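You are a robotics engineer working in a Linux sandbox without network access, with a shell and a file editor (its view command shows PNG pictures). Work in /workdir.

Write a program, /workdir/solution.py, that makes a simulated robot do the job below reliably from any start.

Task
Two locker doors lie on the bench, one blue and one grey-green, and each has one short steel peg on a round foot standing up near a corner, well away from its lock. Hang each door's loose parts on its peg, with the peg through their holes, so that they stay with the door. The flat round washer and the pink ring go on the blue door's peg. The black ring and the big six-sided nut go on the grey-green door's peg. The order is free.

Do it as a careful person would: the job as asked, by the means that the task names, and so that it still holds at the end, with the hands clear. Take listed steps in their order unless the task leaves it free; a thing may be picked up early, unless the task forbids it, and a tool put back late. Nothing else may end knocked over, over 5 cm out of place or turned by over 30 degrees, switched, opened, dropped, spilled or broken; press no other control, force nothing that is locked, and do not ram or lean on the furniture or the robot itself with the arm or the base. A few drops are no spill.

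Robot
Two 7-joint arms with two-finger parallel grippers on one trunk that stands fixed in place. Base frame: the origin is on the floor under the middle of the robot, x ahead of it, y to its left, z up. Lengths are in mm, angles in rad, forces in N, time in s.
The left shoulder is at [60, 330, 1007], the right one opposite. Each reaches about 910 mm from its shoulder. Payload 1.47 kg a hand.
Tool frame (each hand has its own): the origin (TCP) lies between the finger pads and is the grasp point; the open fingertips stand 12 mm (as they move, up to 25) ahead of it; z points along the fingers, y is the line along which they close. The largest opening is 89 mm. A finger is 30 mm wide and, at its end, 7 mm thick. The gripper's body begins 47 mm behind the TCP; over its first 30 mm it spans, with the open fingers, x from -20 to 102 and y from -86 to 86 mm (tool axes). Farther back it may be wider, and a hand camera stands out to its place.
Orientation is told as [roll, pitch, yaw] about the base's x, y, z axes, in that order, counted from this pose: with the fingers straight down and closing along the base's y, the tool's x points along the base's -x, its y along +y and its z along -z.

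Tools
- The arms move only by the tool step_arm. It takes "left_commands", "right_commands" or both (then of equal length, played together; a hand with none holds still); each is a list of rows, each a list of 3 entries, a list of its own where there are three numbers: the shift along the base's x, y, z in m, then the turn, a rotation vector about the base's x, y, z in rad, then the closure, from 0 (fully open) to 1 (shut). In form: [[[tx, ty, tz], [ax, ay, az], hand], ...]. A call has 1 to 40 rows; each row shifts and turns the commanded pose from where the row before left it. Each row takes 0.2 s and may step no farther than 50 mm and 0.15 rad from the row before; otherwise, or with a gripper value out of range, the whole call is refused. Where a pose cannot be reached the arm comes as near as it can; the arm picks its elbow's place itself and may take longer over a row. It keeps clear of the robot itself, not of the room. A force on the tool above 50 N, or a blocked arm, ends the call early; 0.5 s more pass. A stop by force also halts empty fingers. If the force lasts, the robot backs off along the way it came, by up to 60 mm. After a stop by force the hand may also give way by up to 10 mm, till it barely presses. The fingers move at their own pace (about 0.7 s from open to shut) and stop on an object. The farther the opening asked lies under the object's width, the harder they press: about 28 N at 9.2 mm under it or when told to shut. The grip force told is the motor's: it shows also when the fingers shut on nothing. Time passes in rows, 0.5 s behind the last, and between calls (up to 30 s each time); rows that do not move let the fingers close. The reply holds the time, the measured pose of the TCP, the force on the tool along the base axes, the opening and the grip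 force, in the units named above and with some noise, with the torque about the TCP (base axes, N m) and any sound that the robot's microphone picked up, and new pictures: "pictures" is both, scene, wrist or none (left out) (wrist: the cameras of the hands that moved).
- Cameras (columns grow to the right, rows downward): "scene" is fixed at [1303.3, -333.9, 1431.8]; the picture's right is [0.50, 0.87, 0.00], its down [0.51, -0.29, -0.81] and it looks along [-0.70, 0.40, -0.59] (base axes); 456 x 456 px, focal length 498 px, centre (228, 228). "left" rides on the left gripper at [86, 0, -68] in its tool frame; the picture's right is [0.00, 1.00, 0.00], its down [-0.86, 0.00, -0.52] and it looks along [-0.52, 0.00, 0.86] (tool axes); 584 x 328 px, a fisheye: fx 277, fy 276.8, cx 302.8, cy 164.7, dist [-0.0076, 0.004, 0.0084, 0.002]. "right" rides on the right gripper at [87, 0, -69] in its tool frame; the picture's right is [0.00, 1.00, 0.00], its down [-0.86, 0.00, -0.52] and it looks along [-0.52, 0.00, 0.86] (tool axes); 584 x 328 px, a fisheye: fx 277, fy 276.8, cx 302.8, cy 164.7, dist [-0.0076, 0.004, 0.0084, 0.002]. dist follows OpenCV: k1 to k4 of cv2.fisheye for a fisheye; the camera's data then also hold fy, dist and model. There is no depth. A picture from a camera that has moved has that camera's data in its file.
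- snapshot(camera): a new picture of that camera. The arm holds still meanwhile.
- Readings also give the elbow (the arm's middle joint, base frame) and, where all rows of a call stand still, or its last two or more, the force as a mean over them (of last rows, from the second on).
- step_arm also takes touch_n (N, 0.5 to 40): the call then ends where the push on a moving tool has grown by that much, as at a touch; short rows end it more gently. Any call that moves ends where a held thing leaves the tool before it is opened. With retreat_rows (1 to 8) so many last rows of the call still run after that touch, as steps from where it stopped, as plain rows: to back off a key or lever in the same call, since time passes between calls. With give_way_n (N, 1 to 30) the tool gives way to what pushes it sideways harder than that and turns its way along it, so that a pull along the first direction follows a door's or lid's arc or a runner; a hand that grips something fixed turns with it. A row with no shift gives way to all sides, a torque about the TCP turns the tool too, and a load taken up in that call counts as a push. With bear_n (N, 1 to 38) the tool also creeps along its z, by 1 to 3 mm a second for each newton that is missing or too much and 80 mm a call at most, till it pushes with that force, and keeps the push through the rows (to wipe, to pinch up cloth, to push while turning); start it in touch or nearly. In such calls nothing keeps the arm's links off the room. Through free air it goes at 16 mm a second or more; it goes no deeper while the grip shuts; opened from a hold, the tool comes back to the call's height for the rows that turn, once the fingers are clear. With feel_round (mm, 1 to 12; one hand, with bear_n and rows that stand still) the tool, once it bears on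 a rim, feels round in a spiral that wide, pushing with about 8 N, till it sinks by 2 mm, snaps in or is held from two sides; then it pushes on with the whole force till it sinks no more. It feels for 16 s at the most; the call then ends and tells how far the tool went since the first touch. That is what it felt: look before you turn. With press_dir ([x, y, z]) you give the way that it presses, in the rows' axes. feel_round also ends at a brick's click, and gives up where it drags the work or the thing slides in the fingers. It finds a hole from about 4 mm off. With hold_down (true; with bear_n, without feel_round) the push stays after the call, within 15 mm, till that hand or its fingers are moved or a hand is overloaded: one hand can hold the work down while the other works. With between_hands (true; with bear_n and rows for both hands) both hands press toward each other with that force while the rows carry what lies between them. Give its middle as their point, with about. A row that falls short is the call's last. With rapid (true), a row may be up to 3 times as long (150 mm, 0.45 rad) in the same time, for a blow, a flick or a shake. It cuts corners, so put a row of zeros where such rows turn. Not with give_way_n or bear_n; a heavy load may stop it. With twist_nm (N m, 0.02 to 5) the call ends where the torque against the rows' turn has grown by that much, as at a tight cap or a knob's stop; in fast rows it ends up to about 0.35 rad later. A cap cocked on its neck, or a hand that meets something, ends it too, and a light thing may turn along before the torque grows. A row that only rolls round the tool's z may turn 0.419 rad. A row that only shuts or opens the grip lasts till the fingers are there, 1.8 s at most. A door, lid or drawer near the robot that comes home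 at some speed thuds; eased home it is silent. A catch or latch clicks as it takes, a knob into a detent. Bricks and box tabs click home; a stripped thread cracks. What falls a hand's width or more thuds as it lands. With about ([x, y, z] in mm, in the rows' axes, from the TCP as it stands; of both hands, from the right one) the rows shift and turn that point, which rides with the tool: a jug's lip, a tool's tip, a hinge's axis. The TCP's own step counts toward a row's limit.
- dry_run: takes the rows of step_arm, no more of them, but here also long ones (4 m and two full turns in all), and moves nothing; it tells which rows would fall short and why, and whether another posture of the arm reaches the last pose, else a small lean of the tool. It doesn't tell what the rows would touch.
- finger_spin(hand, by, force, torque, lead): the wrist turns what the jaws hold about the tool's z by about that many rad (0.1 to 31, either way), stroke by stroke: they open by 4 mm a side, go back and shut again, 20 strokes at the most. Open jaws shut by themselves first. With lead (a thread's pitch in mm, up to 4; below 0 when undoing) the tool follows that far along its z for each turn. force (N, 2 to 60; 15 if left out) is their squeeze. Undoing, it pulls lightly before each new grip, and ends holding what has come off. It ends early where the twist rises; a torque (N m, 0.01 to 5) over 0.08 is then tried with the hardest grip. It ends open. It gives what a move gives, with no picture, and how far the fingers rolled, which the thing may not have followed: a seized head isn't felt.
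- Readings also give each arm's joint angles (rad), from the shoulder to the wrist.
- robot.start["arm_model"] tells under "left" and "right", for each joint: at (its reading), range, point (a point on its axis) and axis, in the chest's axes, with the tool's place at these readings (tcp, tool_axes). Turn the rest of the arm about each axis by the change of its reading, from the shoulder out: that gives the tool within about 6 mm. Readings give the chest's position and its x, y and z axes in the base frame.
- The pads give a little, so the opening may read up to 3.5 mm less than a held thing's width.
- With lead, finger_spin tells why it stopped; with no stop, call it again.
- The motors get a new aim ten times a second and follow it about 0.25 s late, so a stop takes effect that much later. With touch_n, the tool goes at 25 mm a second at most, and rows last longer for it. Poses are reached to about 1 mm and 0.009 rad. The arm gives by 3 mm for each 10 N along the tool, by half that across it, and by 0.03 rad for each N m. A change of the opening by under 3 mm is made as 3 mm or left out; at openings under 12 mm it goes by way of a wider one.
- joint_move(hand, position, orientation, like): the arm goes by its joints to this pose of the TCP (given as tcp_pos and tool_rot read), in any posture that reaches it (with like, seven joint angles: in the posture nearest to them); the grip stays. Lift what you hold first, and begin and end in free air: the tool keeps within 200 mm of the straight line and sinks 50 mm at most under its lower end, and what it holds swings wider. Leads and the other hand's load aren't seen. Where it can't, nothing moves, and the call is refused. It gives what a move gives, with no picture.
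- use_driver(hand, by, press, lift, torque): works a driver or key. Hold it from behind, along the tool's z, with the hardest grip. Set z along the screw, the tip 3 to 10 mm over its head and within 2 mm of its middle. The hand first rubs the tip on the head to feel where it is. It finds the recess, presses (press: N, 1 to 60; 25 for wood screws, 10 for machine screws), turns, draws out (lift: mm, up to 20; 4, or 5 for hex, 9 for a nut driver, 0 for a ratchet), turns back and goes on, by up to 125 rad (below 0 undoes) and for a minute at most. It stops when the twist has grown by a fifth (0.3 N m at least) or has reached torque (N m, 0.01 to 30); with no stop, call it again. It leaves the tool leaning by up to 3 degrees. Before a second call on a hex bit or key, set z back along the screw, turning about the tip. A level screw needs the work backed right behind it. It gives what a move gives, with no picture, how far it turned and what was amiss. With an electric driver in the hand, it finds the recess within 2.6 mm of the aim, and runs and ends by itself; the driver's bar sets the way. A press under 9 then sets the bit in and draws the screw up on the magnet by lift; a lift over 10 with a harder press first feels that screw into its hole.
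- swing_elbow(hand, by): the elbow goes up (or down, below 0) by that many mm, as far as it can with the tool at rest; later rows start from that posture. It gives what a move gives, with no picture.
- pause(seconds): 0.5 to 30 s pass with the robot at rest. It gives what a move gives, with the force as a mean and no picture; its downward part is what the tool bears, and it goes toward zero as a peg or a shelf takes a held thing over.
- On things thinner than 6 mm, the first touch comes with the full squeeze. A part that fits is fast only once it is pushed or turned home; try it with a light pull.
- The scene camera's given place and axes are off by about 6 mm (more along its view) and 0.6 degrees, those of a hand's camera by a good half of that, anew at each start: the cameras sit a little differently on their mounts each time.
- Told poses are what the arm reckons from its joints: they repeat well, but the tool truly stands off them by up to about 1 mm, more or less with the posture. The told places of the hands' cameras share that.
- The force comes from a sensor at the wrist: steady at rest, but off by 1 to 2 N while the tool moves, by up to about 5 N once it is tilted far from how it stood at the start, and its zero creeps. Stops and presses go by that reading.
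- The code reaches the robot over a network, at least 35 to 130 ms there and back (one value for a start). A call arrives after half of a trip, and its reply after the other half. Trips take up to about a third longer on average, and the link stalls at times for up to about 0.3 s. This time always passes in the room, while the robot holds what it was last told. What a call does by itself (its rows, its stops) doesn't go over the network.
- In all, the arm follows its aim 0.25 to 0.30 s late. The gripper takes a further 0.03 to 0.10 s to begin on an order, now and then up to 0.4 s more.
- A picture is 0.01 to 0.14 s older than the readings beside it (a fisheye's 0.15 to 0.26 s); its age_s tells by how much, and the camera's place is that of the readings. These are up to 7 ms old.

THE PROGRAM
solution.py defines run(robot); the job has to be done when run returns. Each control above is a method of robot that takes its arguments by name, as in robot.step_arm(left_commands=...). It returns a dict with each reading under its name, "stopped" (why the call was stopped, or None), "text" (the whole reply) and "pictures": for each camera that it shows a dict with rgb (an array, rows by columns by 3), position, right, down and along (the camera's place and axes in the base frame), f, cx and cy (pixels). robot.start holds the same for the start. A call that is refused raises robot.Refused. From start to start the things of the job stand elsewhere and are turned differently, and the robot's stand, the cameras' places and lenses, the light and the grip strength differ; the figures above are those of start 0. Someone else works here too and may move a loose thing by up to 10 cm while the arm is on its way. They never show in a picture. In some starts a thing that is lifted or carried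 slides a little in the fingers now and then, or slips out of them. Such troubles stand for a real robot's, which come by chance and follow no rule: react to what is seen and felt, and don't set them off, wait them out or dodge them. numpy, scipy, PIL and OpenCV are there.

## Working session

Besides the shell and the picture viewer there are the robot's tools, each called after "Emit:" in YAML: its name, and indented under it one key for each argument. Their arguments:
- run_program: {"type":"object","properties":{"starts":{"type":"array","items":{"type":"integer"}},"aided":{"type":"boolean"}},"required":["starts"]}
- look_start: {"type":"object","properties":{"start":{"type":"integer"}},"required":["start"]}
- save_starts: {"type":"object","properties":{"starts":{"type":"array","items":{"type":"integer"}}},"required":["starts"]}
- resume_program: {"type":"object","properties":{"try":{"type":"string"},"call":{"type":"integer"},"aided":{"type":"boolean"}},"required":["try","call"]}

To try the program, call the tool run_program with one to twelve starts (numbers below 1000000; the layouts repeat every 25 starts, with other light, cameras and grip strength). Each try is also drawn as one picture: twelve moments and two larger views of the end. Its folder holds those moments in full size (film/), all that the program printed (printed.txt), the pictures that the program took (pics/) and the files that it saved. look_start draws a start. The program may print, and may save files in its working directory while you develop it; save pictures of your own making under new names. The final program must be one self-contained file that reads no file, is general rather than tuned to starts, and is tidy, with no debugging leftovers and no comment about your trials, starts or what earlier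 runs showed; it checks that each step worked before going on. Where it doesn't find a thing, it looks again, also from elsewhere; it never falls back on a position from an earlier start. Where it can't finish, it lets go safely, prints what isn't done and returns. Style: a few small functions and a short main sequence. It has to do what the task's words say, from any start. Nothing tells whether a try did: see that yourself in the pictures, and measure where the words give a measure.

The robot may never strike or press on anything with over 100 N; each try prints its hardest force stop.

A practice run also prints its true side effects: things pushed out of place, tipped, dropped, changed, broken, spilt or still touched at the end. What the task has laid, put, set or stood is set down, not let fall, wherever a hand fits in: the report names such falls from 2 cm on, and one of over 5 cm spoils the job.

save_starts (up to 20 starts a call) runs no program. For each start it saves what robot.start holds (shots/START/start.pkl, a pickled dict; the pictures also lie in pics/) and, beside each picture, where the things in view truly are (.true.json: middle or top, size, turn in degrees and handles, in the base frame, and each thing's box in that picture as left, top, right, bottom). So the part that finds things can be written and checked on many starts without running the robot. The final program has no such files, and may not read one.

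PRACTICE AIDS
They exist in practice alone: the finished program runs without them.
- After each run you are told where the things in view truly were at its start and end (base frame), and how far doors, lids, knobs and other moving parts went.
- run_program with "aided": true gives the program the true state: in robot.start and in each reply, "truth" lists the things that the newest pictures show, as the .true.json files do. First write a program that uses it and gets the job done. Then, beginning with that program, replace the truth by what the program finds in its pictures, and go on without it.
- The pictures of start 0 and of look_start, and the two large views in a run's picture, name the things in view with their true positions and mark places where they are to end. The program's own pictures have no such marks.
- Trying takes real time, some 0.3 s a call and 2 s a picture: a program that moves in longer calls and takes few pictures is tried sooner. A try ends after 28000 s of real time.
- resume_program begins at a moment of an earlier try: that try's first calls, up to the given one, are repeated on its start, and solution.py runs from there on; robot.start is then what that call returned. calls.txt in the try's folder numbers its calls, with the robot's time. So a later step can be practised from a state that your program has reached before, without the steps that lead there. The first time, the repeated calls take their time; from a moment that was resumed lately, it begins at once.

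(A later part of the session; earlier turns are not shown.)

```bash
cd /workdir && wc -l dev/main.py && sed -n 1,400p dev/main.py
```

```text
837 dev/main.py
"""Hang each locker door's loose parts on its peg, guided by the hand cameras and by touch.

Lengths are in mm and angles in rad, in the robot's base frame. A thing's place is the middle of
its top face (a peg's: of its foot). A hand's pose is (x, y, z, heading, tilt): the fingers close
level and lean by tilt from straight down toward the heading, with the camera on their upper side.
"""
from collections import namedtuple
from contextlib import suppress
from itertools import permutations, product

import cv2
import numpy as np
from numpy.linalg import norm
from scipy.optimize import least_squares
from scipy.spatial.transform import Rotation

TILTS, HEADINGS = np.arange(0, 1.16, 0.05), np.arange(-16, 17) / 10

# Size of a thing; then how it is taken: the opening, the tilts that will do and the height of the
# fingertips over its underside. Only upright fingers get hold of the thin washer.
Thing = namedtuple("Thing", "radius hole height opening tilts lift", defaults=[None] * 3)
THINGS = {
    "washer": Thing(16.4, 7.3, 3, 41, TILTS[:1], 0.0),
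    "pink ring": Thing(20.5, 12.1, 12, 49, TILTS[6:], 1.5),
    "black ring": Thing(20.5, 12.1, 12, 49, TILTS[6:], 1.5),
    "nut": Thing(12, 6.7, 13, 33, TILTS[6:], 2.5),
    "peg": Thing(13, 0, 12),
}
# The pegs are short. To have them pass through every hole, the pink ring goes on top of the
# washer and the black ring goes down around the nut.
JOBS = {"blue": ["washer", "pink ring"], "grey-green": ["nut", "black ring"]}

BENCH = 780.0
FOOT_TOP, NUT_TOP, PEG_TIP, DOOR_RIM, CARRY = BENCH + np.array([15, 28, 29, 30, 48])
UP = np.array([0.0, 0.0, 1.0])
CAMERA, CAMERA_LEAN = np.array([86, 0, -68]), 0.545  # in the tool frame
FINGERTIP = np.array([-15, 0, 25.4])  # the lowest edge of the leaning fingers
BETWEEN_TIPS = np.array([-5, 0, 20])
HOVER, NEAR_LOOK, FAR_LOOK = 55, 190, 290
NEAREST_SPOT = 480  # the arms cramp when they look down at the bench from any nearer
SURVEY, SECOND_SURVEY = (np.array([(NEAREST_SPOT + 200 * row, 35 + 105 * column, BENCH)
                                   for column in range(-5, 6) for row in range(3)
                                   if (row + column) % 2 == odd and row + abs(column) <= 5]) for odd in (1, 0))
FAIR_MATCH, GOOD_MATCH = 0.38, 0.5  # scores that do to follow a thing, and to know it
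ATTEMPTS = 16

Match = namedtuple("Match", "score place yaw")


class Setback(Exception):
    """A step did not work; the message says which."""


# ---------------------------------------------------------------- geometry

def level(heading):
    return np.stack([np.cos(heading), np.sin(heading), np.zeros_like(heading)], -1)


def heading_of(way):
    return np.arctan2(way[1], way[0])


def facing_flats(direction):
    """The directions in which the flats of a six-sided thing face, given one of them."""
    return direction + np.arange(-6, 7) * np.pi / 3


def apart(a, b):
    return norm((a - b)[..., :2], axis=-1)


def tool_axes(heading, tilt):
    ahead, cos, sin = level(heading), np.cos(tilt), np.sin(tilt)
    return np.column_stack([cos * ahead + sin * UP, np.cross(ahead, UP), sin * ahead - cos * UP])


def pose_for(point, heading, tilt, tool_point):
    """The pose that brings a point of the tool frame to a point of the room."""
    return np.r_[point - tool_axes(heading, tilt) @ tool_point, heading, tilt]


def raised(pose, by):
    return pose + [0, 0, by, 0, 0]


# ---------------------------------------------------------------- pictures

def project(picture, points, mount=np.zeros(6)):
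    """Pixels of points in a fisheye picture; mount shifts and turns the camera from its told place."""
    axes = np.column_stack([picture["right"], picture["down"], picture["along"]])
    local = ((points - picture["position"]) @ axes - mount[:3]) @ cv2.Rodrigues(mount[3:])[0]
    radius = norm(local[..., :2], axis=-1, keepdims=True) + 1e-9
    angle = np.arctan2(radius, local[..., 2:])
    angle *= np.polyval([*picture["dist"][::-1], 1], angle ** 2)
    return local[..., :2] * angle / radius * [picture["f"], picture["fy"]] + [picture["cx"], picture["cy"]]


def sample(picture, points):
    """Colours at a 2-D array of points; NaN outside the picture."""
    pixels = project(picture, points, picture["mount"]).astype(np.float32)
    colours = cv2.remap(picture["rgb"].astype(np.float32), pixels, None, cv2.INTER_CUBIC,
                        borderValue=(np.nan,) * 3)
    return np.maximum(colours, 0) + 10


def grid(centre, span, scale):
    steps = np.arange(-span * scale, span * scale + 1) / scale
    return centre + np.stack(np.meshgrid(steps, steps, 0, indexing="ij"), -1)[:, :, 0]


def log_colour(picture, place, radius):
    """Median log (red, green, blue) on a level circle."""
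    circle = place + radius * level(np.linspace(0, 2 * np.pi, 36))
    return np.log(np.median(sample(picture, circle[None])[0], axis=0))


def wood_warmth(picture):
    """The log of red over blue above which a colour is the bench's wood."""
    rgb = picture["rgb"][::4, ::4] + 10.0
    return 0.55 * np.percentile(np.log(rgb[..., 0] / rgb[..., 2]), 85)


def has_colour_of(name, picture, place):
    thing = THINGS[name]
    red, green, blue = log_colour(picture, place, thing.radius - 3.5)
    pink, brass = red + blue - 2 * green > 0.2, green - blue > 0.25
    return {"pink ring": pink, "black ring": not pink}.get(name, not (pink or brass))


def edge_field(view, scale):
    """Edges as complex numbers: twice the direction, with a strength that levels off at 1."""
    along_x, along_y = np.gradient(cv2.GaussianBlur(np.sqrt(view), (0, 0), 0.4 + 0.3 * scale), axis=(0, 1))
    field = np.nan_to_num(((along_x + 1j * along_y) ** 2).sum(-1))
    strength = np.sqrt(np.abs(field)) + 1e-6
    return field / (strength * (strength + 0.15 / np.sqrt(scale)))


def outline_kernel(name, yaw, scale):
    """The edge field that a thing's top face gives: its rim and its hole."""
    thing = THINGS[name]
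    normals = circle = np.exp(2j * np.pi * (np.arange(120) + 0.5) / 120)
    if name == "nut":
        normals = np.exp(1j * np.pi / 3 * np.round(np.angle(circle) * 3 / np.pi))
    points = thing.radius * circle / (circle / normals).real
    if thing.hole:
        inner = circle[::4 if name == "nut" else 2]
        points, normals = np.r_[points, thing.hole * inner], np.r_[normals, inner]
    points, normals = points * np.exp(1j * yaw) * scale, normals * np.exp(1j * yaw)
    steps = np.arange(-(thing.radius + 3) * scale, (thing.radius + 3) * scale + 1)[:, None]
    rows, columns = (np.maximum(1 - np.abs(steps - p), 0) for p in (points.real, points.imag))
    return (rows * normals ** 2) @ columns.T / len(points)


def matches(picture, name, around, span, scale, least):
    """Where the thing's outline shows on the level of a place, best first."""
    margin = 26
    field = edge_field(sample(picture, grid(around, span + margin, scale)), scale)
    yaws = np.arange(6 * scale if name == "nut" else 1) * np.pi / (18 * scale)
    scores = np.array([sum(cv2.filter2D(np.float32(part(field)), -1, part(outline_kernel(name, yaw, scale)))
                           for part in (np.real, np.imag)) for yaw in yaws])
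    scores = scores[:, margin * scale:-margin * scale, margin * scale:-margin * scale]
    if name == "nut":  # round things fit as well when the outline is turned from flats to corners
        scores = np.minimum(scores, 2.5 * (scores - np.roll(scores, len(yaws) // 2, axis=0)))
    best, places = scores.max(0), grid(around, span, scale)
    peaks = (best == cv2.dilate(best, np.ones((15 * scale,) * 2))) & (best > least)
    found = [Match(best[i, j], places[i, j], yaws[scores[:, i, j].argmax()]) for i, j in np.argwhere(peaks)]
    return sorted(found, key=lambda m: -m.score)


def see(picture, name, around, span=12):
    """The thing in a close picture, about where it is expected."""
    found = matches(picture, name, around, span, 4, FAIR_MATCH)
    if not found:
        raise Setback(f"the {name} is not where it was expected")
    return found[0]


def intersect(pictures, places, leeway):
    """The point that several pictures show at these places, and the change of the camera's mount
    that suits them best. leeway: how far the point and the mount are likely to be off."""
    pixels = [project(picture, place, picture["mount"]) for picture, place in zip(pictures, places)]
    guess = np.mean(places, axis=0)

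    def misfit(scaled):
        point, change = guess + (scaled * leeway)[:3], (scaled * leeway)[3:]
        return np.r_[np.ravel([project(picture, point, picture["mount"] + change) - pixel
                               for picture, pixel in zip(pictures, pixels)]), scaled]

    change = least_squares(misfit, np.zeros(9)).x * leeway
    return guess + change[:3], change[3:]


def likely_places(pictures, name, tops, taken):
    """The few best places for a thing in pictures from high up, away from the taken ones."""
    found = []
    for picture, top in product(pictures, tops):
        drop = (top - picture["position"][2]) / picture["along"][2]
        middle = picture["position"] + drop * picture["along"]
        found += [m for m in matches(picture, name, middle, 240, 1, GOOD_MATCH)
                  if has_colour_of(name, picture, m.place)]
    places = []
    for match in sorted(found, key=lambda m: -m.score):
        if all(apart(match.place, other) > 22 for other in places + taken):
            places.append(match.place)
    return places[:4]


def edge_strength(picture, points):
    return np.abs(edge_field(sample(picture, points), 1))


def sharp_edges(pictures, place):
    """Points around a place where both pictures show an edge too sharp for grain or shadow."""
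    points = grid(place, 70, 1)
    first, second = (edge_strength(picture, points) for picture in pictures)
    return points[np.minimum(first, cv2.dilate(second, np.ones((7, 7)))) > 0.87]


def new_edges(before, after, points):
    """The edges in a picture that an earlier one from the same place lacks."""
    known = cv2.dilate(edge_strength(before, points), np.ones((5, 5)))
    return np.maximum(edge_strength(after, points) - known, 0)


def map_bench(pictures):
    """Points on the borders of all that stands on the bench, and points with bare wood all around."""
    points = grid(np.r_[SURVEY.mean(0)[:2], DOOR_RIM], 720, 0.5)
    wood = np.zeros(points.shape[:2], bool)
    for picture in pictures:
        red, _, blue = cv2.split(cv2.GaussianBlur(sample(picture, points), (0, 0), 0.6))
        near = apart(points, picture["position"]) < 330
        wood |= near & (np.log(red / blue) > wood_warmth(picture)) & (red > 0.5 * np.median(picture["rgb"]))
    things = cv2.morphologyEx(np.uint8(~wood), cv2.MORPH_OPEN, np.ones((5, 5)))
    borders = things > cv2.erode(things, np.ones((15, 15)))
    return points[borders], points[cv2.dilate(things, np.ones((61, 61))) == 0]


# ---------------------------------------------------------------- the hands

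class Hand:
    def __init__(self, robot, side):
        outward = 1 if side == "left" else -1
        self.robot, self.side, self.reply = robot, side, robot.start
        self.shoulder = np.array([60, 330 * outward, 1007])
        self.rest = np.array([450, 520 * outward, 1020, 0, 0])
        self.rest_joints, self.mount = None, np.zeros(6)
        self.closure, self.tilt = 0.0, 0.0  # the tilt at which a held part is to be set down

    def read(self, name):
        return np.array(self.reply[f"{self.side}_{name}"])

    @property
    def tcp(self):
        return self.read("tcp_pos")

    @property
    def axes(self):
        return Rotation.from_euler("xyz", self.read("tool_rot")).as_matrix() * [-1, 1, -1]

    def where(self, tool_point):
        return self.tcp + self.axes @ tool_point

    def in_tool(self, point):
        return (point - self.tcp) @ self.axes

    def heading_to(self, place):
        return heading_of(place - self.shoulder)

    def reaches(self, pose):
        """Whether the wrist, 247 mm behind the TCP and 76 mm to its side, is well within reach."""
        forward = tool_axes(*pose[3:])[:, 2]
        to_wrist = pose[:3] - 247 * forward - self.shoulder
        return np.hypot(to_wrist @ forward, norm(np.cross(to_wrist, forward)) - 76) < 640

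    def first_in_reach(self, poses):
        return next((pose for pose in poses if self.reaches(pose)), poses[-1])

    def send(self, shifts, turns, about=None, **options):
        """Play rows of shifts and turns; about is a point of the tool frame."""
        if about is not None:
            options["about"] = (self.axes @ about).tolist()
        if "bear_n" in options:
            options["press_dir"] = [0, 0, -1]
        rows = [[(shift / 1000).tolist(), turn.tolist(), self.closure]
                for shift, turn in zip(*np.broadcast_arrays(shifts, turns))]
        self.reply = self.robot.step_arm(**{f"{self.side}_commands": rows}, **options)

    def play(self, shift=0 * UP, turn=0 * UP, step=40, rows=1, **options):
        rows = int(np.clip(np.ceil(max(norm(shift) / step, norm(turn) / 0.14)), rows, 40))
        self.send([shift / rows] * rows, turn / rows, **options)

    def turn_to(self, pose):
        return Rotation.from_matrix(tool_axes(*pose[3:]) @ self.axes.T).as_rotvec()

    def move_by_joints(self, pose):
        """Go to a pose high over the bench, in the posture nearest to the arm's first one at rest."""
        self.play(max(self.rest[2] - 30 - self.tcp[2], 0) * UP)
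        orientation = Rotation.from_matrix(tool_axes(*pose[3:]) * [-1, 1, -1]).as_euler("xyz")
        with suppress(self.robot.Refused):
            self.reply = self.robot.joint_move(hand=self.side, position=pose[:3].tolist(),
                                               orientation=orientation.tolist(), like=self.rest_joints)

    def move(self, pose):
        for attempt in range(4):
            if attempt == 2:  # the shoulder may have wound itself up to its limit
                self.move_by_joints(self.rest)
                self.move_by_joints(raised(pose, 70))
            self.play(pose[:3] - self.tcp, self.turn_to(pose))
            if self.reply["stopped"]:
                raise Setback(self.reply["stopped"].split(";")[0])
            if norm(pose[:3] - self.tcp) < 4 and norm(self.turn_to(pose)) < 0.03:
                return
        raise Setback(f"the {self.side} hand fell short of its goal")

    def feel(self, shift, force=2, step=1.5):
        """Go slowly, until a touch."""
        self.play(shift, step=step, touch_n=force)

    def rise(self):
        """Go straight up until the fingertips are clear of the doors; let go of what resists."""
        clear = self.tcp + max(CARRY + 2 - self.where(FINGERTIP)[2], 0) * UP
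        if self.holds() and clear[2] > self.tcp[2] + 10:
            self.play(2 * UP)
            self.feel(clear - self.tcp, 5, step=4)
            if self.reply["stopped"]:
                self.loosen()
        self.play(clear - self.tcp, step=15)

    def grip(self, opening):
        self.closure = 1 - opening / 89
        self.play()

    def loosen(self):
        self.grip(self.read("finger_gap") + 10)

    def reach_down(self, pose, opening):
        """Lower the open fingers until they touch; returns how far above the pose their tips are."""
        self.tilt = pose[4]
        self.move(raised(pose, HOVER))
        self.grip(opening)
        self.feel(pose[:3] - self.tcp - 8 * UP)
        drawn_back = 0.0027 * (opening - 19) ** 2 * np.cos(pose[4])  # the tips move on arcs
        return self.tcp[2] + drawn_back - pose[2] if self.reply["stopped"] else 0

    def holds(self):
        return self.closure == 1 and self.read("finger_gap") > 1.5

    def look(self):
        self.play(rows=4, pictures="wrist")
        return dict(self.reply["pictures"][self.side], mount=self.mount)

    def look_at(self, place, height, sideways=0, swing=0, least_tilt=0.3):
        heading, self.closure = self.heading_to(place) + swing, 0.0
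        eye = place + height * UP + sideways * level(heading + np.pi / 2)
        self.move(self.first_in_reach([
            pose_for(eye - height * np.tan(tilt - CAMERA_LEAN) * level(heading), heading, tilt, CAMERA)
            for tilt in TILTS[TILTS >= least_tilt]]))
        return self.look()

    def look_closely(self, place):
        return [self.look_at(place, NEAR_LOOK, sideways) for sideways in (-45, 45)]

    def turn_camera_outward(self):
        """Go to rest and make the half turn of the wrist, the way round that its range allows."""
        last_axis = self.robot.start["arm_model"][self.side]["axis"][-1]
        way = np.sign(self.read("joint angles")[-1] * last_axis[2])
        for heading in (np.pi, np.pi / 2, 0):
            self.move(np.r_[self.rest[:3], way * heading, 0])
        self.rest_joints = self.read("joint angles").tolist()

    def park(self):
        if norm(self.tcp - self.rest[:3]) > 20:
            self.move_by_joints(self.rest)
            self.move(self.rest)


# ---------------------------------------------------------------- finding things

class Bench:
    """The two hands, and what is known about the things before them."""

    def __init__(self, robot):
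        self.hands = [Hand(robot, side) for side in ("left", "right")]
        self.places, self.pegs = {}, {}
        self.hung = {door: [] for door in JOBS}
        self.attempts = {name: 0 for name in THINGS}
        self.tried = []  # grasps that are not worth repeating
        self.ring_headings = []  # grasps that may meet the black ring's flats
        self.first_pictures = self.rims = self.bare = self.edges = None

    def hand_for(self, *places):
        """The hand that has the shorter reach to these places; the other gets out of its way."""
        self.hands.sort(key=lambda hand: apart(np.array(places), hand.shoulder).max())
        self.hands[1].park()
        return self.hand

    @property
    def hand(self):
        """The hand that is at work."""
```

```bash
cd /workdir && sed -n 400,820p dev/main.py
```

```text
        """The hand that is at work."""
        return self.hands[0]

    @property
    def front(self):
        """The x of the doors' near edges. Before them there is only bench, and then its edge."""
        return min(peg[0] for peg in self.pegs.values()) - 90

    def survey(self, spots):
        return [self.hand_for(spot).look_at(spot, FAR_LOOK, least_tilt=0.5) for spot in spots]

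    def others(self, name):
        return [place for other, place in self.places.items() if other != name]

    def to_do(self):
        return [(name, door) for door, names in JOBS.items() for name in names
                if name not in self.hung[door] and self.attempts[name] < ATTEMPTS]


def inspect(hand, name, place):
    """Measure a thing's place, height and turn from two close pictures, and the edges around it."""
    pictures = hand.look_closely(place)
    for _ in range(2):
        found = [see(picture, name, place, 16) for picture in pictures]
        place, _ = intersect(pictures, [m.place for m in found], np.r_[50, 50, 50, np.zeros(6)])
    if apart(found[0].place, found[1].place) > 2.5 or place[2] < BENCH + THINGS[name].height - 8:
        raise Setback(f"two pictures of the {name} do not agree")
    best = max(found, key=lambda m: m.score)
    if best.score < GOOD_MATCH or not any(has_colour_of(name, picture, place) for picture in pictures):
        raise Setback(f"that is not the {name}")
    return best._replace(place=place), sharp_edges(pictures, place)


def calibrate(hand, peg):
    """Look at a peg from several sides, to learn its place and how the camera sits on the hand."""
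    views = ((175, -90, -0.8, 0.35), (175, 90, -0.8, 0.35), (145, 0, 0, 0), (175, 0, 0, 0.6),
             (175, -90, 0.8, 0.35), (175, 90, 0.8, 0.35))
    pictures = [hand.look_at(peg, *view) for view in views]
    for _ in range(2):
        places = [see(picture, "peg", peg, 18).place for picture in pictures]
        peg, change = intersect(pictures, places, np.r_[50, 50, 0.7, 3, 3, 7, [0.005] * 3])
        hand.mount += change  # in place, so that it also holds for the pictures taken so far
    return peg


def find_pegs(bench):
    """Survey the bench, tell the doors apart by colour and calibrate each hand on its nearer peg."""
    pictures = []
    for spots in (SURVEY, SECOND_SURVEY):
        pictures += bench.survey(spots)
        pegs = [place for place in likely_places(pictures, "peg", [FOOT_TOP], [])
                if stands_on_door(pictures, place)][:2]
        if len(pegs) == 2:
            break
    else:
        raise Setback("the two pegs were not found")
    first, second = (np.array([log_colour(picture, peg, 32) for picture in pictures]) for peg in pegs)
    if np.nanmedian((first - second) @ [0, -1, 1]) < 0:
        pegs.reverse()
    bench.pegs, bench.first_pictures = dict(zip(JOBS, pegs)), pictures
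    for hand, other in permutations(bench.hands):
        other.park()
        door = min(JOBS, key=lambda d: apart(bench.pegs[d], hand.shoulder))
        bench.pegs[door] = calibrate(hand, bench.pegs[door])


def find_parts(bench):
    """Map the bench from the first pictures, and note where each part seems to lie."""
    bench.rims, bench.bare = map_bench(bench.first_pictures)
    for name in ("pink ring", "black ring", "washer", "nut"):
        taken = [*bench.pegs.values(), *bench.others(name)]
        for place in likely_places(bench.first_pictures, name, [BENCH + THINGS[name].height], taken)[:1]:
            bench.places[name] = place


def stands_on_door(pictures, place):
    picture = min(pictures, key=lambda p: apart(p["position"], place))
    red, _, blue = log_colour(picture, place - 12 * UP, 32)
    return red - blue < wood_warmth(picture)


def spots_around(place):
    return np.array([(max(place[0] - back, NEAREST_SPOT), place[1] + side, BENCH)
                     for back, side in ((0, 0), (80, -40), (80, 40))])


def recheck_peg(bench, door):
    """Have the part that was hung last looked at again; if the peg is bare, find the peg again."""
    if bench.hung[door]:
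        bench.hung[door].pop()
        return
    pictures = bench.survey(spots_around(bench.pegs[door]))
    for place in likely_places(pictures, "peg", [FOOT_TOP], []):
        if apart(place, bench.pegs[door]) < 150 and stands_on_door(pictures, place):
            bench.pegs[door] = place
            return


def search(bench, name):
    """Places to try for a part: where it was last, then around there, then all over the bench."""
    tops = BENCH + THINGS[name].height + np.array([0, 20, 40])
    surveys = [SURVEY if bench.attempts[name] % 2 else SECOND_SURVEY]
    if name in bench.places:
        yield bench.places[name]
        surveys.insert(0, spots_around(bench.places[name]))
    for spots in surveys:
        yield from likely_places(bench.survey(spots), name, tops, bench.others(name))


def find(bench, name, door):
    for place in search(bench, name):
        try:
            seen, bench.edges = inspect(bench.hand_for(place, bench.pegs[door]), name, place)
        except Setback:
            continue
        bench.places[name] = seen.place
        return seen
    return None


# ---------------------------------------------------------------- taking and hanging

def obstacles(bench, name, place, slack=0):
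    """Points near a part that the fingers have to keep off; slack is how far off its place may be."""
    circle, size = level(np.linspace(0, 2 * np.pi, 24)), THINGS[name].radius + 5
    points = np.vstack([bench.rims, bench.edges[apart(bench.edges, place) > size + slack],
                        *(peg + THINGS["peg"].radius * circle for peg in bench.pegs.values()),
                        *(at + (THINGS[other].radius + 2) * circle
                          for other, at in bench.places.items() if other != name)])
    distance = apart(points, place)
    return points[(distance > size) & (distance < 120) & (points[:, 0] > bench.front - 5)]


def plan_grasp(bench, part, place, goal, points, headings, shifts=(0,)):
    """The pose, fingertips level with the part's underside, that leaves the fingers the most room.
    A shift moves the pads along the part."""
    hand, plans = bench.hand, []
    straight = hand.heading_to(place)
    for heading, shift in product(headings[np.abs(headings - straight) < 1.61], shifts):
        for tilt in part.tilts:
            # Leaning fingers end in a wedge; the part belongs in the middle of its width.
            depth, slope = (part.height - part.lift) / 2, np.tan(tilt) + 1e-6
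            ahead = (min(depth / slope, 30 * np.cos(tilt)) - depth * slope) / 2 - shift
            pose = pose_for(place - part.height * UP - ahead * level(heading), heading, tilt, FINGERTIP)
            over_goal = pose_for(np.r_[goal[:2], CARRY], hand.heading_to(goal), max(tilt, 0.2), FINGERTIP)
            if all(map(hand.reaches, (pose, raised(pose, HOVER), over_goal))):
                along = (points - place) @ level(heading) + ahead
                across = np.abs((points - place) @ level(heading + np.pi / 2))
                room = np.max([across - part.opening / 2 - 16, along - 30 * np.cos(tilt), -30 * slope - along], 0)
                repeats = sum(norm((pose - other) * [2, 2, 0, 20, 0]) < 10 for other in bench.tried)
                cost = 3 * abs(heading - straight) + 10 * tilt + 0.3 * abs(shift) + 30 * repeats
                plans.append((room.min(initial=5) - cost, pose))
                break
    return max(plans, key=lambda plan: plan[0])[1] if plans else None


def drag(hand, name, place, points, distance):
    """Hook the shut fingertips into a part's hole and draw it nearer, to where there is room."""
    goals = place + distance * level(np.arange(16) * np.pi / 8)
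    goal = max(goals, key=lambda g: apart(points, g).min(initial=45) - 0.2 * apart(g, hand.shoulder))
    hover = place + (HOVER - THINGS[name].height) * UP
    hand.move(hand.first_in_reach([pose_for(hover, hand.heading_to(place), tilt, FINGERTIP) for tilt in TILTS[12:]]))
    hand.grip(0)
    hand.feel(-(HOVER + 5) * UP)
    hand.feel(goal - place - 1.5 * UP, 7, step=3)


def bare_spot(bench, near):
    """A point at carrying height over open bench beside the doors, near a place."""
    spots = bench.bare
    flaws = np.maximum([bench.front + 30 - spots[:, 0], *(80 - apart(spots, at) for at in bench.places.values())], 0)
    cost = apart(spots, near) + 0.5 * apart(spots, bench.hand.shoulder) + 10 * flaws.sum(0)
    return np.r_[spots[cost.argmin(), :2], CARRY]


def lift(bench, hand):
    """Lift a gripped part, first away from any rim, which may overhang it; tells if there was one."""
    tips = hand.where(BETWEEN_TIPS)
    rim = bench.rims[apart(bench.rims, tips) < 28]
    if len(rim):
        hand.play(3 * UP)
        hand.feel(12 * level(heading_of(tips - rim.mean(0))), 3)
    hand.rise()
    if not hand.holds():
        raise Setback("it did not come up with the fingers")
    return len(rim) > 0


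def let_go(bench):
    """Get the hand clear, and set down on the open bench what it still holds."""
    hand = bench.hand
    hand.play(rows=3)
    hand.rise()
    if hand.holds():
        spot = bare_spot(bench, hand.tcp)
        heading = hand.heading_to(spot)
        if hand.read("finger_gap") < 18:  # held by its faces: turn it, to take it by its rim next
            heading += np.copysign(np.pi / 2, heading_of(hand.axes[:, 0]) - heading)
        pose = hand.first_in_reach([pose_for(spot, heading, tilt, FINGERTIP) for tilt in hand.tilt + TILTS[:5]])
        hand.play(pose[:3] - hand.tcp, hand.turn_to(pose))
    if hand.holds():
        hand.feel((BENCH - CARRY - 8) * UP)
        hand.loosen()
        hand.rise()


def set_aside(bench, name, place, slack=0):
    """Grip a part however it lies, and lay it on the open bench."""
    hand, part = bench.hand, THINGS[name]._replace(opening=THINGS[name].opening + 2 * slack, tilts=TILTS)
    pose = plan_grasp(bench, part, np.r_[place[:2], BENCH + part.height], bare_spot(bench, place),
                      obstacles(bench, name, place, slack), hand.heading_to(place) + HEADINGS,
                      range(-12 - slack, 13 + slack, 2))
    if pose is None:
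        raise Setback("it is out of reach")
    bench.tried.append(pose)
    if hand.reach_down(pose, part.opening) > 10:
        raise Setback("there was no room for the fingers")
    hand.play((part.lift + 0.6 * slack) * UP)
    hand.grip(0)
    at_rim = lift(bench, hand)
    if slack and not at_rim and hand.read("finger_gap") > 18:  # with nothing to lean on, it stood on edge
        hand.tilt += 0.8
    let_go(bench)


def lay_flat(bench, name):
    """A part that is not found may lean or stand on edge: lay down what is new near its last place."""
    if name in bench.places:
        nearest = np.argsort(apart(SURVEY, bench.places[name]))[:4]
        points = grid(np.r_[bench.places[name][:2], FOOT_TOP], 150, 1)
        change = sum(new_edges(bench.first_pictures[view], picture, points)
                     for view, picture in zip(nearest, bench.survey(SURVEY[nearest])))
        for other in bench.others(name):
            change[apart(points, other) < 32] = 0
        change = cv2.GaussianBlur(change, (0, 0), THINGS[name].radius)
        if change.max() > 0.055:
            place = points.reshape(-1, 3)[change.argmax()]
            bench.edges = sharp_edges(bench.hand_for(place).look_closely(place), place)
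            set_aside(bench, name, place, 12)
            raise Setback("it had to be laid flat")
    bench.attempts[name] += 4  # an odd number in all, so that the next search looks from elsewhere
    raise Setback("it was not found")


def take_hold(bench, hand, name, heading):
    """Shut the fingers on a part. The black ring feels six-sided and sits firmly only if held by its
    flats; the fingers' gap tells how far these are turned from the pads, but not which way."""
    part = THINGS[name]
    hand.play(part.lift * UP)
    hand.grip(0)
    gap = hand.read("finger_gap")
    if abs(gap - 2 * part.radius) > 7:
        hand.grip(part.opening)
        raise Setback("the fingers did not get it")
    skew = np.pi / 6 - np.arccos(min(gap / (2 * part.radius), 1))
    if name == "black ring" and skew > 0.09 and bench.attempts[name] < ATTEMPTS / 2:
        bench.ring_headings = bench.ring_headings[1:] or [heading + skew, heading - skew]
        hand.grip(part.opening)
        raise Setback("it has to be taken by its flats")


def pick(bench, hand, name, seen, door):
    """Take a part and lift it; returns its place in the tool frame."""
    part, points = THINGS[name], obstacles(bench, name, seen.place)
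    square = {"nut": [seen.yaw + np.pi / 2], "black ring": bench.ring_headings}.get(name)
    headings = facing_flats(square[0]) if square else hand.heading_to(seen.place) + HEADINGS
    pose = plan_grasp(bench, part, seen.place, bench.pegs[door], points, headings)
    if pose is None:
        drag(hand, name, seen.place, points, 60)
        raise Setback("it had to be drawn nearer")
    above = hand.reach_down(pose, part.opening)
    place = seen.place + (above < 7) * above * UP
    for match in matches(hand.look(), name, place, 12, 4, FAIR_MATCH)[:1]:  # a door's rim may hide it
        place = match.place
    if apart(place, seen.place) > 6:
        raise Setback("it has moved")
    if above >= 7:
        bench.tried.append(pose)
        hand.rise()
        if bench.attempts[name] % 3 == 2:
            drag(hand, name, seen.place, points, 25)
        else:
            set_aside(bench, name, seen.place)
        raise Setback("there was no room for the fingers")
    take_hold(bench, hand, name, pose[3])
    held = hand.in_tool(place)
    lift(bench, hand)
    may_hide_nut = name == "black ring" and not bench.hung[door]
    if seen.place[2] - part.height > BENCH + 6.5 and not may_hide_nut:
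        let_go(bench)
        raise Setback("it lay on something and may be held askew")
    return held


def bring(hand, name, held, place, heading):
    """Move a held part to a place and look at it there; returns the picture and where it is held."""
    if hand.holds():
        hand.move(hand.first_in_reach([pose_for(place, heading, tilt, held) for tilt in hand.tilt + TILTS[:5]]))
        picture = hand.look()
    if not hand.holds():
        raise Setback("it slipped out of the fingers")
    return picture, hand.in_tool(see(picture, name, hand.where(held)).place)


def lies_on_peg(name, place, peg):
    part = THINGS[name]
    return apart(place, peg) < part.radius and place[2] - part.height < PEG_TIP - 6


def rock_down(hand, about, force):
    """Press down while the hand rocks round a point, which eases a tight fit; returns how far it sank."""
    count, start = np.arange(21), hand.tcp[2]
    leans = 0.015 * np.minimum(np.minimum(count, count[::-1]), 4)[:, None] * level(count * np.pi / 4)
    hand.send(0 * UP, np.diff(leans, axis=0), about, bear_n=force)
    return start - hand.tcp[2]


def press_home(hand, underside):
    for _ in range(4):
        if rock_down(hand, underside, 10) < 1 or hand.where(underside)[2] < FOOT_TOP + 1:
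            return


def lower_onto_peg(hand, name, held, seat):
    """Lower a part toward its seat around the peg; returns where it has come to rest."""
    hover = np.r_[seat[:2], CARRY + THINGS[name].height]
    _, held = bring(hand, name, held, hover, hand.heading_to(seat))
    hand.play(hover - 8 * UP - hand.where(held), step=5)
    hand.feel((seat[2] - CARRY) * UP)
    if name == "black ring":  # the nut may stick in it
        press_home(hand, hand.in_tool(hand.where(held) - THINGS[name].height * UP))
    return see(hand.look(), name, hand.where(held)).place


def work_around_nut(hand, name, held, nut, side):
    """Work a ring, held by two flats, down around the nut; returns where it has come to rest.

    The ring's hole has six flats that just fit the nut's. One of them is dipped beside the nut and
    pushes it against the peg, and twisting lines the two up. Then the ring is levelled and pressed.
    """
    part, straight = THINGS[name], hand.heading_to(nut.place)
    heading = min(facing_flats(nut.yaw + np.pi / 2), key=lambda h: abs(h - straight))
    push = side * level(heading + np.pi / 2)
    dip, twists = 0.25 * np.cross(push, UP), 0.07 * np.diff([0, 2, 3, 1, -1, -3, -2, 0, 2, 0, -2, 0, 1, 0, -1, 0])
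    _, held = bring(hand, name, held, np.r_[nut.place[:2], CARRY + part.height], heading)
    underside, edge = (hand.in_tool(hand.where(held) - part.height * UP - back * push) for back in (0, part.hole))
    hand.play(nut.place - (part.hole + 4) * push + 10 * UP - hand.where(edge), dip, rows=3, about=edge)
    hand.feel(-20 * UP)
    hand.play(1.2 * UP)
    hand.feel(12 * push, 4, step=1)
    hand.send(0.1 * push, np.outer(twists, UP), underside)
    hand.feel(-5 * UP, 3, step=1)
    half_way_in = hand.where(underside)[2]
    hand.play(push, -dip, rows=8, about=underside, bear_n=4)
    rock_down(hand, underside, 5)
    if hand.where(underside)[2] > half_way_in + 0.5:
        return np.r_[hand.where(held)[:2], NUT_TOP + part.height]
    hand.play(-2.5 * push)
    press_home(hand, underside)
    return hand.where(held)


def hang(bench, hand, name, held, door):
    """Carry a part to its peg, seat it there and let go."""
    peg, hung, height = bench.pegs[door], bench.hung[door], THINGS[name].height
    short_of_peg = np.r_[peg[:2], CARRY + height] - 58 * level(hand.heading_to(peg))
    for side in (1, -1) * 3:
        picture, held = bring(hand, name, held, short_of_peg, hand.heading_to(peg))
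        if "nut" in hung and not matches(picture, "nut", np.r_[peg[:2], NUT_TOP], 20, 4, GOOD_MATCH):
            hung.remove("nut")  # it has come up in the ring, so the two are lowered together
        seat = np.r_[peg[:2], FOOT_TOP + sum(THINGS[other].height for other in hung)]
        base = see(picture, hung[-1] if hung else "peg", seat, 20)
        peg[:2] = base.place[:2]
        place = (work_around_nut(hand, name, held, base, side) if "nut" in hung
                 else lower_onto_peg(hand, name, held, base.place))
        if lies_on_peg(name, place, peg):
            bench.places[name] = place
            hand.grip(THINGS[name].opening)
            hand.rise()
            return
        held = hand.in_tool(place)
        hand.rise()
    raise Setback("it did not go onto the peg")


def work_on(bench, name, door):
    """Find a part. It counts as hung once it is seen on its peg; until then, take it there."""
    ring = JOBS[door][-1]
    try:
        seen = find(bench, name, door)
        if seen and lies_on_peg(name, seen.place, bench.pegs[door]):
            bench.hung[door].append(name)
            return
        if not seen:
            lay_flat(bench, name)
        elif name != ring and ring in bench.places and apart(bench.places[ring], bench.pegs[door]) < 12:
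            name = ring
            set_aside(bench, ring, bench.places[ring])
            raise Setback("it had to make way on the peg")
        else:
            hang(bench, bench.hand, name, pick(bench, bench.hand, name, seen, door), door)
    except Setback as setback:
        print(f"Setback with the {name}: {setback}.")
        recover(bench, bench.hand, name, door)
    bench.attempts[name] += 1


def recover(bench, hand, name, door):
    """Get the hand clear, and note what has to be looked at again."""
    at_the_part, failed_at_peg = hand.closure > 0, hand.holds()
    let_go(bench)
    if at_the_part:
        bench.places[name] = np.r_[hand.where(BETWEEN_TIPS)[:2], BENCH + THINGS[name].height]
    hand.park()
    if failed_at_peg:
        recheck_peg(bench, door)


def run(robot):
    bench = Bench(robot)
    try:
```

```bash
cd /workdir && sed -n 820,840p dev/main.py; cat dev/hook.py; ls runs | tail -20; cat dev/wash.py; cat dev/show.py
```

```text
    try:
        for hand in bench.hands:
            hand.turn_camera_outward()
        try:
            find_pegs(bench)
        except Setback:  # a door may have been moved meanwhile
            find_pegs(bench)
        find_parts(bench)
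        while bench.to_do():
            work_on(bench, *bench.to_do()[0])
        for hand in bench.hands:
            hand.park()
    except (Setback, robot.Refused) as setback:
        print(f"Stopping: {setback}.")
        let_go(bench)
    for door, names in JOBS.items():
        for name in names:
            print(f"The {name} is {'on' if name in bench.hung[door] else 'NOT seen on'} the {door} door's peg.")


# ======== development logging (not part of the final program) ========
import pickle as _pk, traceback as _tb
_LOG=[]; _PICS=[]; _T={}
_N={'washer':'washer','handle ring':'pink ring','black handle ring':'black ring','big nut':'nut',"blue locker door's stay stud":'bluepeg',"teal locker door's stay stud":'tealpeg'}
def _l(*a): _LOG.append(' '.join(str(np.round(x,2).tolist()) if isinstance(x,(np.ndarray,float,np.floating)) else str(x) for x in a))
_play=Hand.send
def _hplay(s,*a,**k):
    _play(s,*a,**k); r=s.reply
    for t in r.get('truth') or []:
        if t['name'] in _N: _T[_N[t['name']]]=t
    _l(f"  {r['time_s']:6.1f} {s.side[0]} tcp",s.tcp,'rot',s.read('tool_rot'),'gap',s.read('finger_gap'),'F',s.read('ft_force'),'q',np.round(s.read('joint angles'),1),('STOP '+r['stopped'][:110]) if r['stopped'] else '', 'PIC%d'%len(_PICS) if 'pictures' in k else '',' '.join(f"{n[:3]}({t['centre'][0]:.0f},{t['centre'][1]:.0f},{t['foot_top_z'][0]:.0f} y{t['yaw']:.0f} t{t['tilt']})" for n,t in _T.items() if s.read('finger_gap')<60 and 'peg' not in n and norm(t['centre']-s.tcp)<50))
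Hand.send=_hplay
_look=Hand.look
def _hlook(s):
    p=_look(s); p['n']=len(_PICS); p['truth']={_N[t['name']]:t for t in s.reply.get('truth') or [] if t['name'] in _N}; p['tcp']=s.tcp; p['axes']=s.axes; p['gap']=s.read('finger_gap'); _PICS.append(p); return p
Hand.look=_hlook
_see=see
def see(picture,name,around,*a,**k):
    try: m=_see(picture,name,around,*a,**k)
    except Setback:
        _l('    see',picture['n'],name,'FAILED around',around,picture['truth'].get(name,{}).get('centre','')); picture.setdefault('fits',[]).append((name,around,None)); raise
    picture.setdefault('fits',[]).append((name,around,m._asdict()))
    ts=[t for n,t in picture['truth'].items() if n==name or name=='peg' and n.endswith('peg')]
    e=''
    if ts:
        t=min(ts,key=lambda t:apart(np.array(t['centre']),m.place)); e=f"ERR {np.round(m.place-[*t['centre'][:2],795 if name=='peg' else t['foot_top_z'][1]],1).tolist()} tilt {t['tilt']}"
    _l('    see',picture['n'],name,round(float(m.score),2),m.place,'d',m.place-around,e); return m
def _wrap(n):
    f=globals()[n]
    def g(*a,**k):
        _l(n.upper(),*[x for x in a if isinstance(x,str) or isinstance(x,np.ndarray) and x.size<6])
        try: r=f(*a,**k)
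        except Setback as e: _l(n.upper(),'SETBACK',e); raise
        _l(n.upper(),'->',r[0].place if n=='inspect' else r if not isinstance(r,list) else [np.round(x).tolist() for x in r]); return r
    globals()[n]=g
for _n in ('likely_places','inspect','calibrate','plan_grasp','drag','set_aside','lift','let_go','bare_spot','lay_flat','pick','hang','lower_onto_peg','work_around_nut','press_home'): _wrap(_n)
_cal=calibrate
def calibrate(h,p):
    r=_cal(h,p); _l('MOUNT',h.side,h.mount*[1,1,1,1e3,1e3,1e3]); return r
_run=run; _print=print
def print(*a):
    _l('PRINT',*a)
    if ' is on the ' not in a[0]: _print(*a)
def run(robot):
    try: _run(robot)
    except Exception: _print(_tb.format_exc()[-900:])
    if _T: _print('TRUE',' | '.join(f"{n} {(np.array(_T[n]['centre'][:2])-_T[p]['centre'][:2]).astype(int).tolist()} z{_T[n]['foot_top_z'][0]:.0f} t{_T[n]['tilt']}" for n,p in (('washer','bluepeg'),('pink ring','bluepeg'),('nut','tealpeg'),('black ring','tealpeg')) if n in _T and p in _T))
    open('log.txt','w').write('\n'.join(_LOG)); _pk.dump(_PICS,open('log.pkl','wb'))
020_start52
020_start53
020_start56
020_start57
020_start59
020_start63
020_start69
021_start10
021_start11
021_start12
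021_start14
021_start50
021_start53
022_start50
023_start53
024_start15
024_start16
024_start17
024_start50
024_start53
import re,glob,sys,numpy as np
for f in sorted(glob.glob('runs/0*/log.txt')):
    L=open(f).read().split('\n')
    for i,l in enumerate(L):
        if l.startswith('PICK washer'):
            prev=None
            for l2 in L[i+1:i+16]:
                if l2.startswith('PICK'): break
                m=re.match(r'\s+([\d.]+) ([lr]) tcp (\[.*?\]) rot (\[.*?\]) gap ([\d.]+) F (\[.*?\])',l2)
                if not m: continue
                w=re.search(r'was\((-?\d+),(-?\d+),(\d+) y(-?\d+)',l2)
                cur=(eval(m[3]),eval(m[4]),float(m[5]),eval(m[6]),w and [int(x) for x in w.groups()])
                if prev and prev[2]>38 and cur[2]<36 and prev[4]:
                    t,r,_,F,w0=prev; h=r[2]+np.pi; d=np.array(w0[:2])-t[:2]
                    print(f[5:-8],m[2],'z',t[2],'->',cur[0][2],'F',F[2],cur[3][2],'gap',cur[2],'rel',round((w0[3]-np.degrees(h))%45),'off',np.round([d@[np.cos(h),np.sin(h)],d@[-np.sin(h),np.cos(h)]],1),'wz',w0[2],'rot',r[:2], 'FAIL' if cur[2]<20 else '')
                    break
                prev=cur
import sys,re
# usage: show.py run from_pattern n [all]
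L=open(f'runs/{sys.argv[1]}/log.txt').read().split('\n')
a,b=int(sys.argv[2]),int(sys.argv[3])
for i,l in enumerate(L[a:b],a):
    if re.search(r'gap 8[789]',l) and 'STOP' not in l and len(sys.argv)<5: continue
    l=re.sub(r' q \[.*?\]','',l) if len(sys.argv)<5 else l
    l=re.sub(r'STOP stopped in (row \d+) \(\w+ hand\): (the force on the tool changed by as much as was asked)?',r'STOP \1 ',l).replace('; the commanded pose now','|').replace('np.float32','').replace('np.float64','').replace(', ',' ')
    l=re.sub(r'\|.*?(?= (was|pin|nut|bla)\(|$)','',l); print(i,re.sub(r' +',' ',l)[:170])
```

```bash
cd /workdir && python3 dev/wash.py 2>&1 | tail -40
```

```text
018_start27 l z 804.3 -> 805.4 F 0.5 3.3 gap 30.2 rel 16 off [-0.7  2.4] wz 780 rot [0.0, 0.0] 
018_start27 l z 804.4 -> 805.1 F 0.8 2.6 gap 30.2 rel 23 off [-1.5  0.4] wz 780 rot [0.0, 0.0] 
018_start27 l z 804.4 -> 805.3 F 0.8 2.6 gap 30.2 rel 22 off [-1.7  0.3] wz 780 rot [0.0, 0.0] 
018_start27 l z 825.1 -> 825.0 F 0.9 1.0 gap 30.2 rel 16 off [0.9 2.1] wz 810 rot [0.0, -0.0] 
018_start33 l z 803.4 -> 804.6 F 0.1 1.9 gap 30.4 rel 30 off [-0.4  1.3] wz 780 rot [0.0, 0.0] 
019_start27 l z 804.2 -> 805.1 F 1.1 2.9 gap 30.2 rel 25 off [0.1 1.5] wz 780 rot [0.0, 0.0] 
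019_start27 l z 807.4 -> 808.3 F 0.9 2.7 gap 30.2 rel 23 off [-0.4  1.7] wz 783 rot [0.0, 0.0] 
019_start27 l z 804.6 -> 805.2 F 0.8 2.4 gap 30.2 rel 20 off [-0.3  1.7] wz 780 rot [0.0, -0.0] 
019_start27 l z 804.3 -> 805.2 F 0.9 2.5 gap 31.0 rel 17 off [1.2 1.9] wz 780 rot [0.0, 0.0] 
019_start44 l z 804.2 -> 805.2 F 0.0 2.7 gap 32.8 rel 5 off [-0.7  2.9] wz 780 rot [-0.0, 0.0] 
019_start44 l z 804.4 -> 805.3 F 1.4 3.2 gap 30.5 rel 23 off [-1.3  1.5] wz 780 rot [-0.0, 0.0] 
019_start55 l z 804.1 -> 805.2 F -0.1 1.7 gap 30.4 rel 20 off [0.2 2.3] wz 780 rot [-0.0, 0.0] 
019_start55 l z 804.1 -> 804.8 F -0.1 1.4 gap 32.3 rel 9 off [-2.2 -2. ] wz 780 rot [0.0, 0.0] 
020_start52 l z 804.1 -> 804.8 F 0.1 2.3 gap 31.7 rel 16 off [1.9 0.5] wz 780 rot [0.0, -0.0] 
020_start53 l z 804.3 -> 805.0 F -0.2 1.5 gap 32.9 rel 42 off [1.2 0.2] wz 780 rot [-0.0, -0.0] 
020_start56 l z 804.1 -> 807.1 F 0.1 1.4 gap 0.0 rel 19 off [1.9 1.1] wz 780 rot [0.0, -0.0] FAIL
020_start56 l z 804.1 -> 807.2 F -0.3 1.4 gap 0.0 rel 19 off [0.5 0.5] wz 780 rot [0.0, 0.0] FAIL
020_start56 l z 804.1 -> 805.2 F 0.2 1.2 gap 30.4 rel 19 off [0.4 1.5] wz 780 rot [0.0, 0.0] 
020_start57 l z 805.5 -> 806.0 F 0.3 2.6 gap 32.0 rel 33 off [ 0.8 -1.1] wz 780 rot [-0.0, 0.0] 
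020_start59 l z 804.5 -> 805.2 F 0.0 2.5 gap 30.4 rel 25 off [1.1 0.5] wz 780 rot [0.0, -0.01] 
020_start63 l z 804.1 -> 804.9 F 0.4 2.0 gap 32.4 rel 34 off [ 0.7 -0.2] wz 780 rot [0.0, 0.0] 
020_start69 l z 804.2 -> 804.9 F 0.5 1.8 gap 32.8 rel 5 off [-2.2 -0.1] wz 780 rot [-0.0, 0.0] 
020_start69 l z 807.3 -> 808.1 F 0.4 2.1 gap 32.8 rel 5 off [-0.3 -2.1] wz 783 rot [0.01, 0.01] 
020_start69 l z 807.1 -> 807.9 F 0.5 2.1 gap 32.8 rel 42 off [-0.5 -2.5] wz 783 rot [0.0, -0.0] 
021_start10 l z 804.2 -> 805.1 F 0.3 2.6 gap 30.4 rel 25 off [-1.4 -1. ] wz 780 rot [-0.0, 0.0] 
021_start11 l z 803.8 -> 804.9 F 0.2 2.0 gap 30.7 rel 26 off [0.  0.9] wz 780 rot [0.0, 0.0] 
021_start12 l z 804.3 -> 804.9 F 0.1 1.2 gap 32.8 rel 44 off [ 0.4 -0.3] wz 780 rot [-0.0, -0.01] 
021_start14 l z 804.4 -> 805.3 F 0.1 2.1 gap 32.8 rel 5 off [-2.5  0.5] wz 780 rot [-0.0, -0.0] 
021_start14 l z 804.5 -> 805.2 F -0.1 1.8 gap 31.9 rel 12 off [-0.6  0.1] wz 780 rot [-0.0, 0.0] 
021_start14 l z 804.3 -> 805.0 F 0.0 1.5 gap 30.4 rel 21 off [-1.6 -0.3] wz 780 rot [0.0, -0.0] 
021_start50 l z 804.5 -> 805.4 F 0.2 2.3 gap 32.3 rel 35 off [ 1.  -0.1] wz 780 rot [0.0, 0.0] 
021_start53 l z 804.3 -> 805.1 F 0.0 2.1 gap 32.4 rel 8 off [ 0.6 -1. ] wz 780 rot [0.0, -0.0] 
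024_start15 l z 804.1 -> 805.1 F 0.2 1.9 gap 31.9 rel 31 off [0.1 1.4] wz 780 rot [0.0, 0.0] 
024_start16 l z 804.6 -> 805.6 F 0.4 2.3 gap 32.8 rel 2 off [ 0.1 -1.2] wz 780 rot [-0.0, 0.0] 
024_start16 l z 804.5 -> 805.4 F 0.0 1.9 gap 30.4 rel 15 off [ 0.  -1.9] wz 780 rot [0.0, 0.0] 
024_start17 l z 804.0 -> 805.3 F 0.3 2.4 gap 32.3 rel 36 off [-0.7  1. ] wz 780 rot [0.0, -0.0] 
024_start17 l z 804.2 -> 805.1 F 0.0 1.5 gap 32.8 rel 40 off [0.  1.2] wz 780 rot [-0.0, -0.0] 
024_start50 l z 804.8 -> 805.5 F 0.0 1.7 gap 32.3 rel 35 off [ 0.9 -0.4] wz 780 rot [0.0, -0.01] 
024_start50 l z 804.7 -> 805.6 F 0.5 2.2 gap 30.7 rel 26 off [-0.8 -0. ] wz 780 rot [-0.0, 0.0] 
024_start53 l z 804.3 -> 805.0 F 0.2 1.8 gap 32.9 rel 42 off [ 1.  -0.3] wz 780 rot [-0.0, 0.0] 
```

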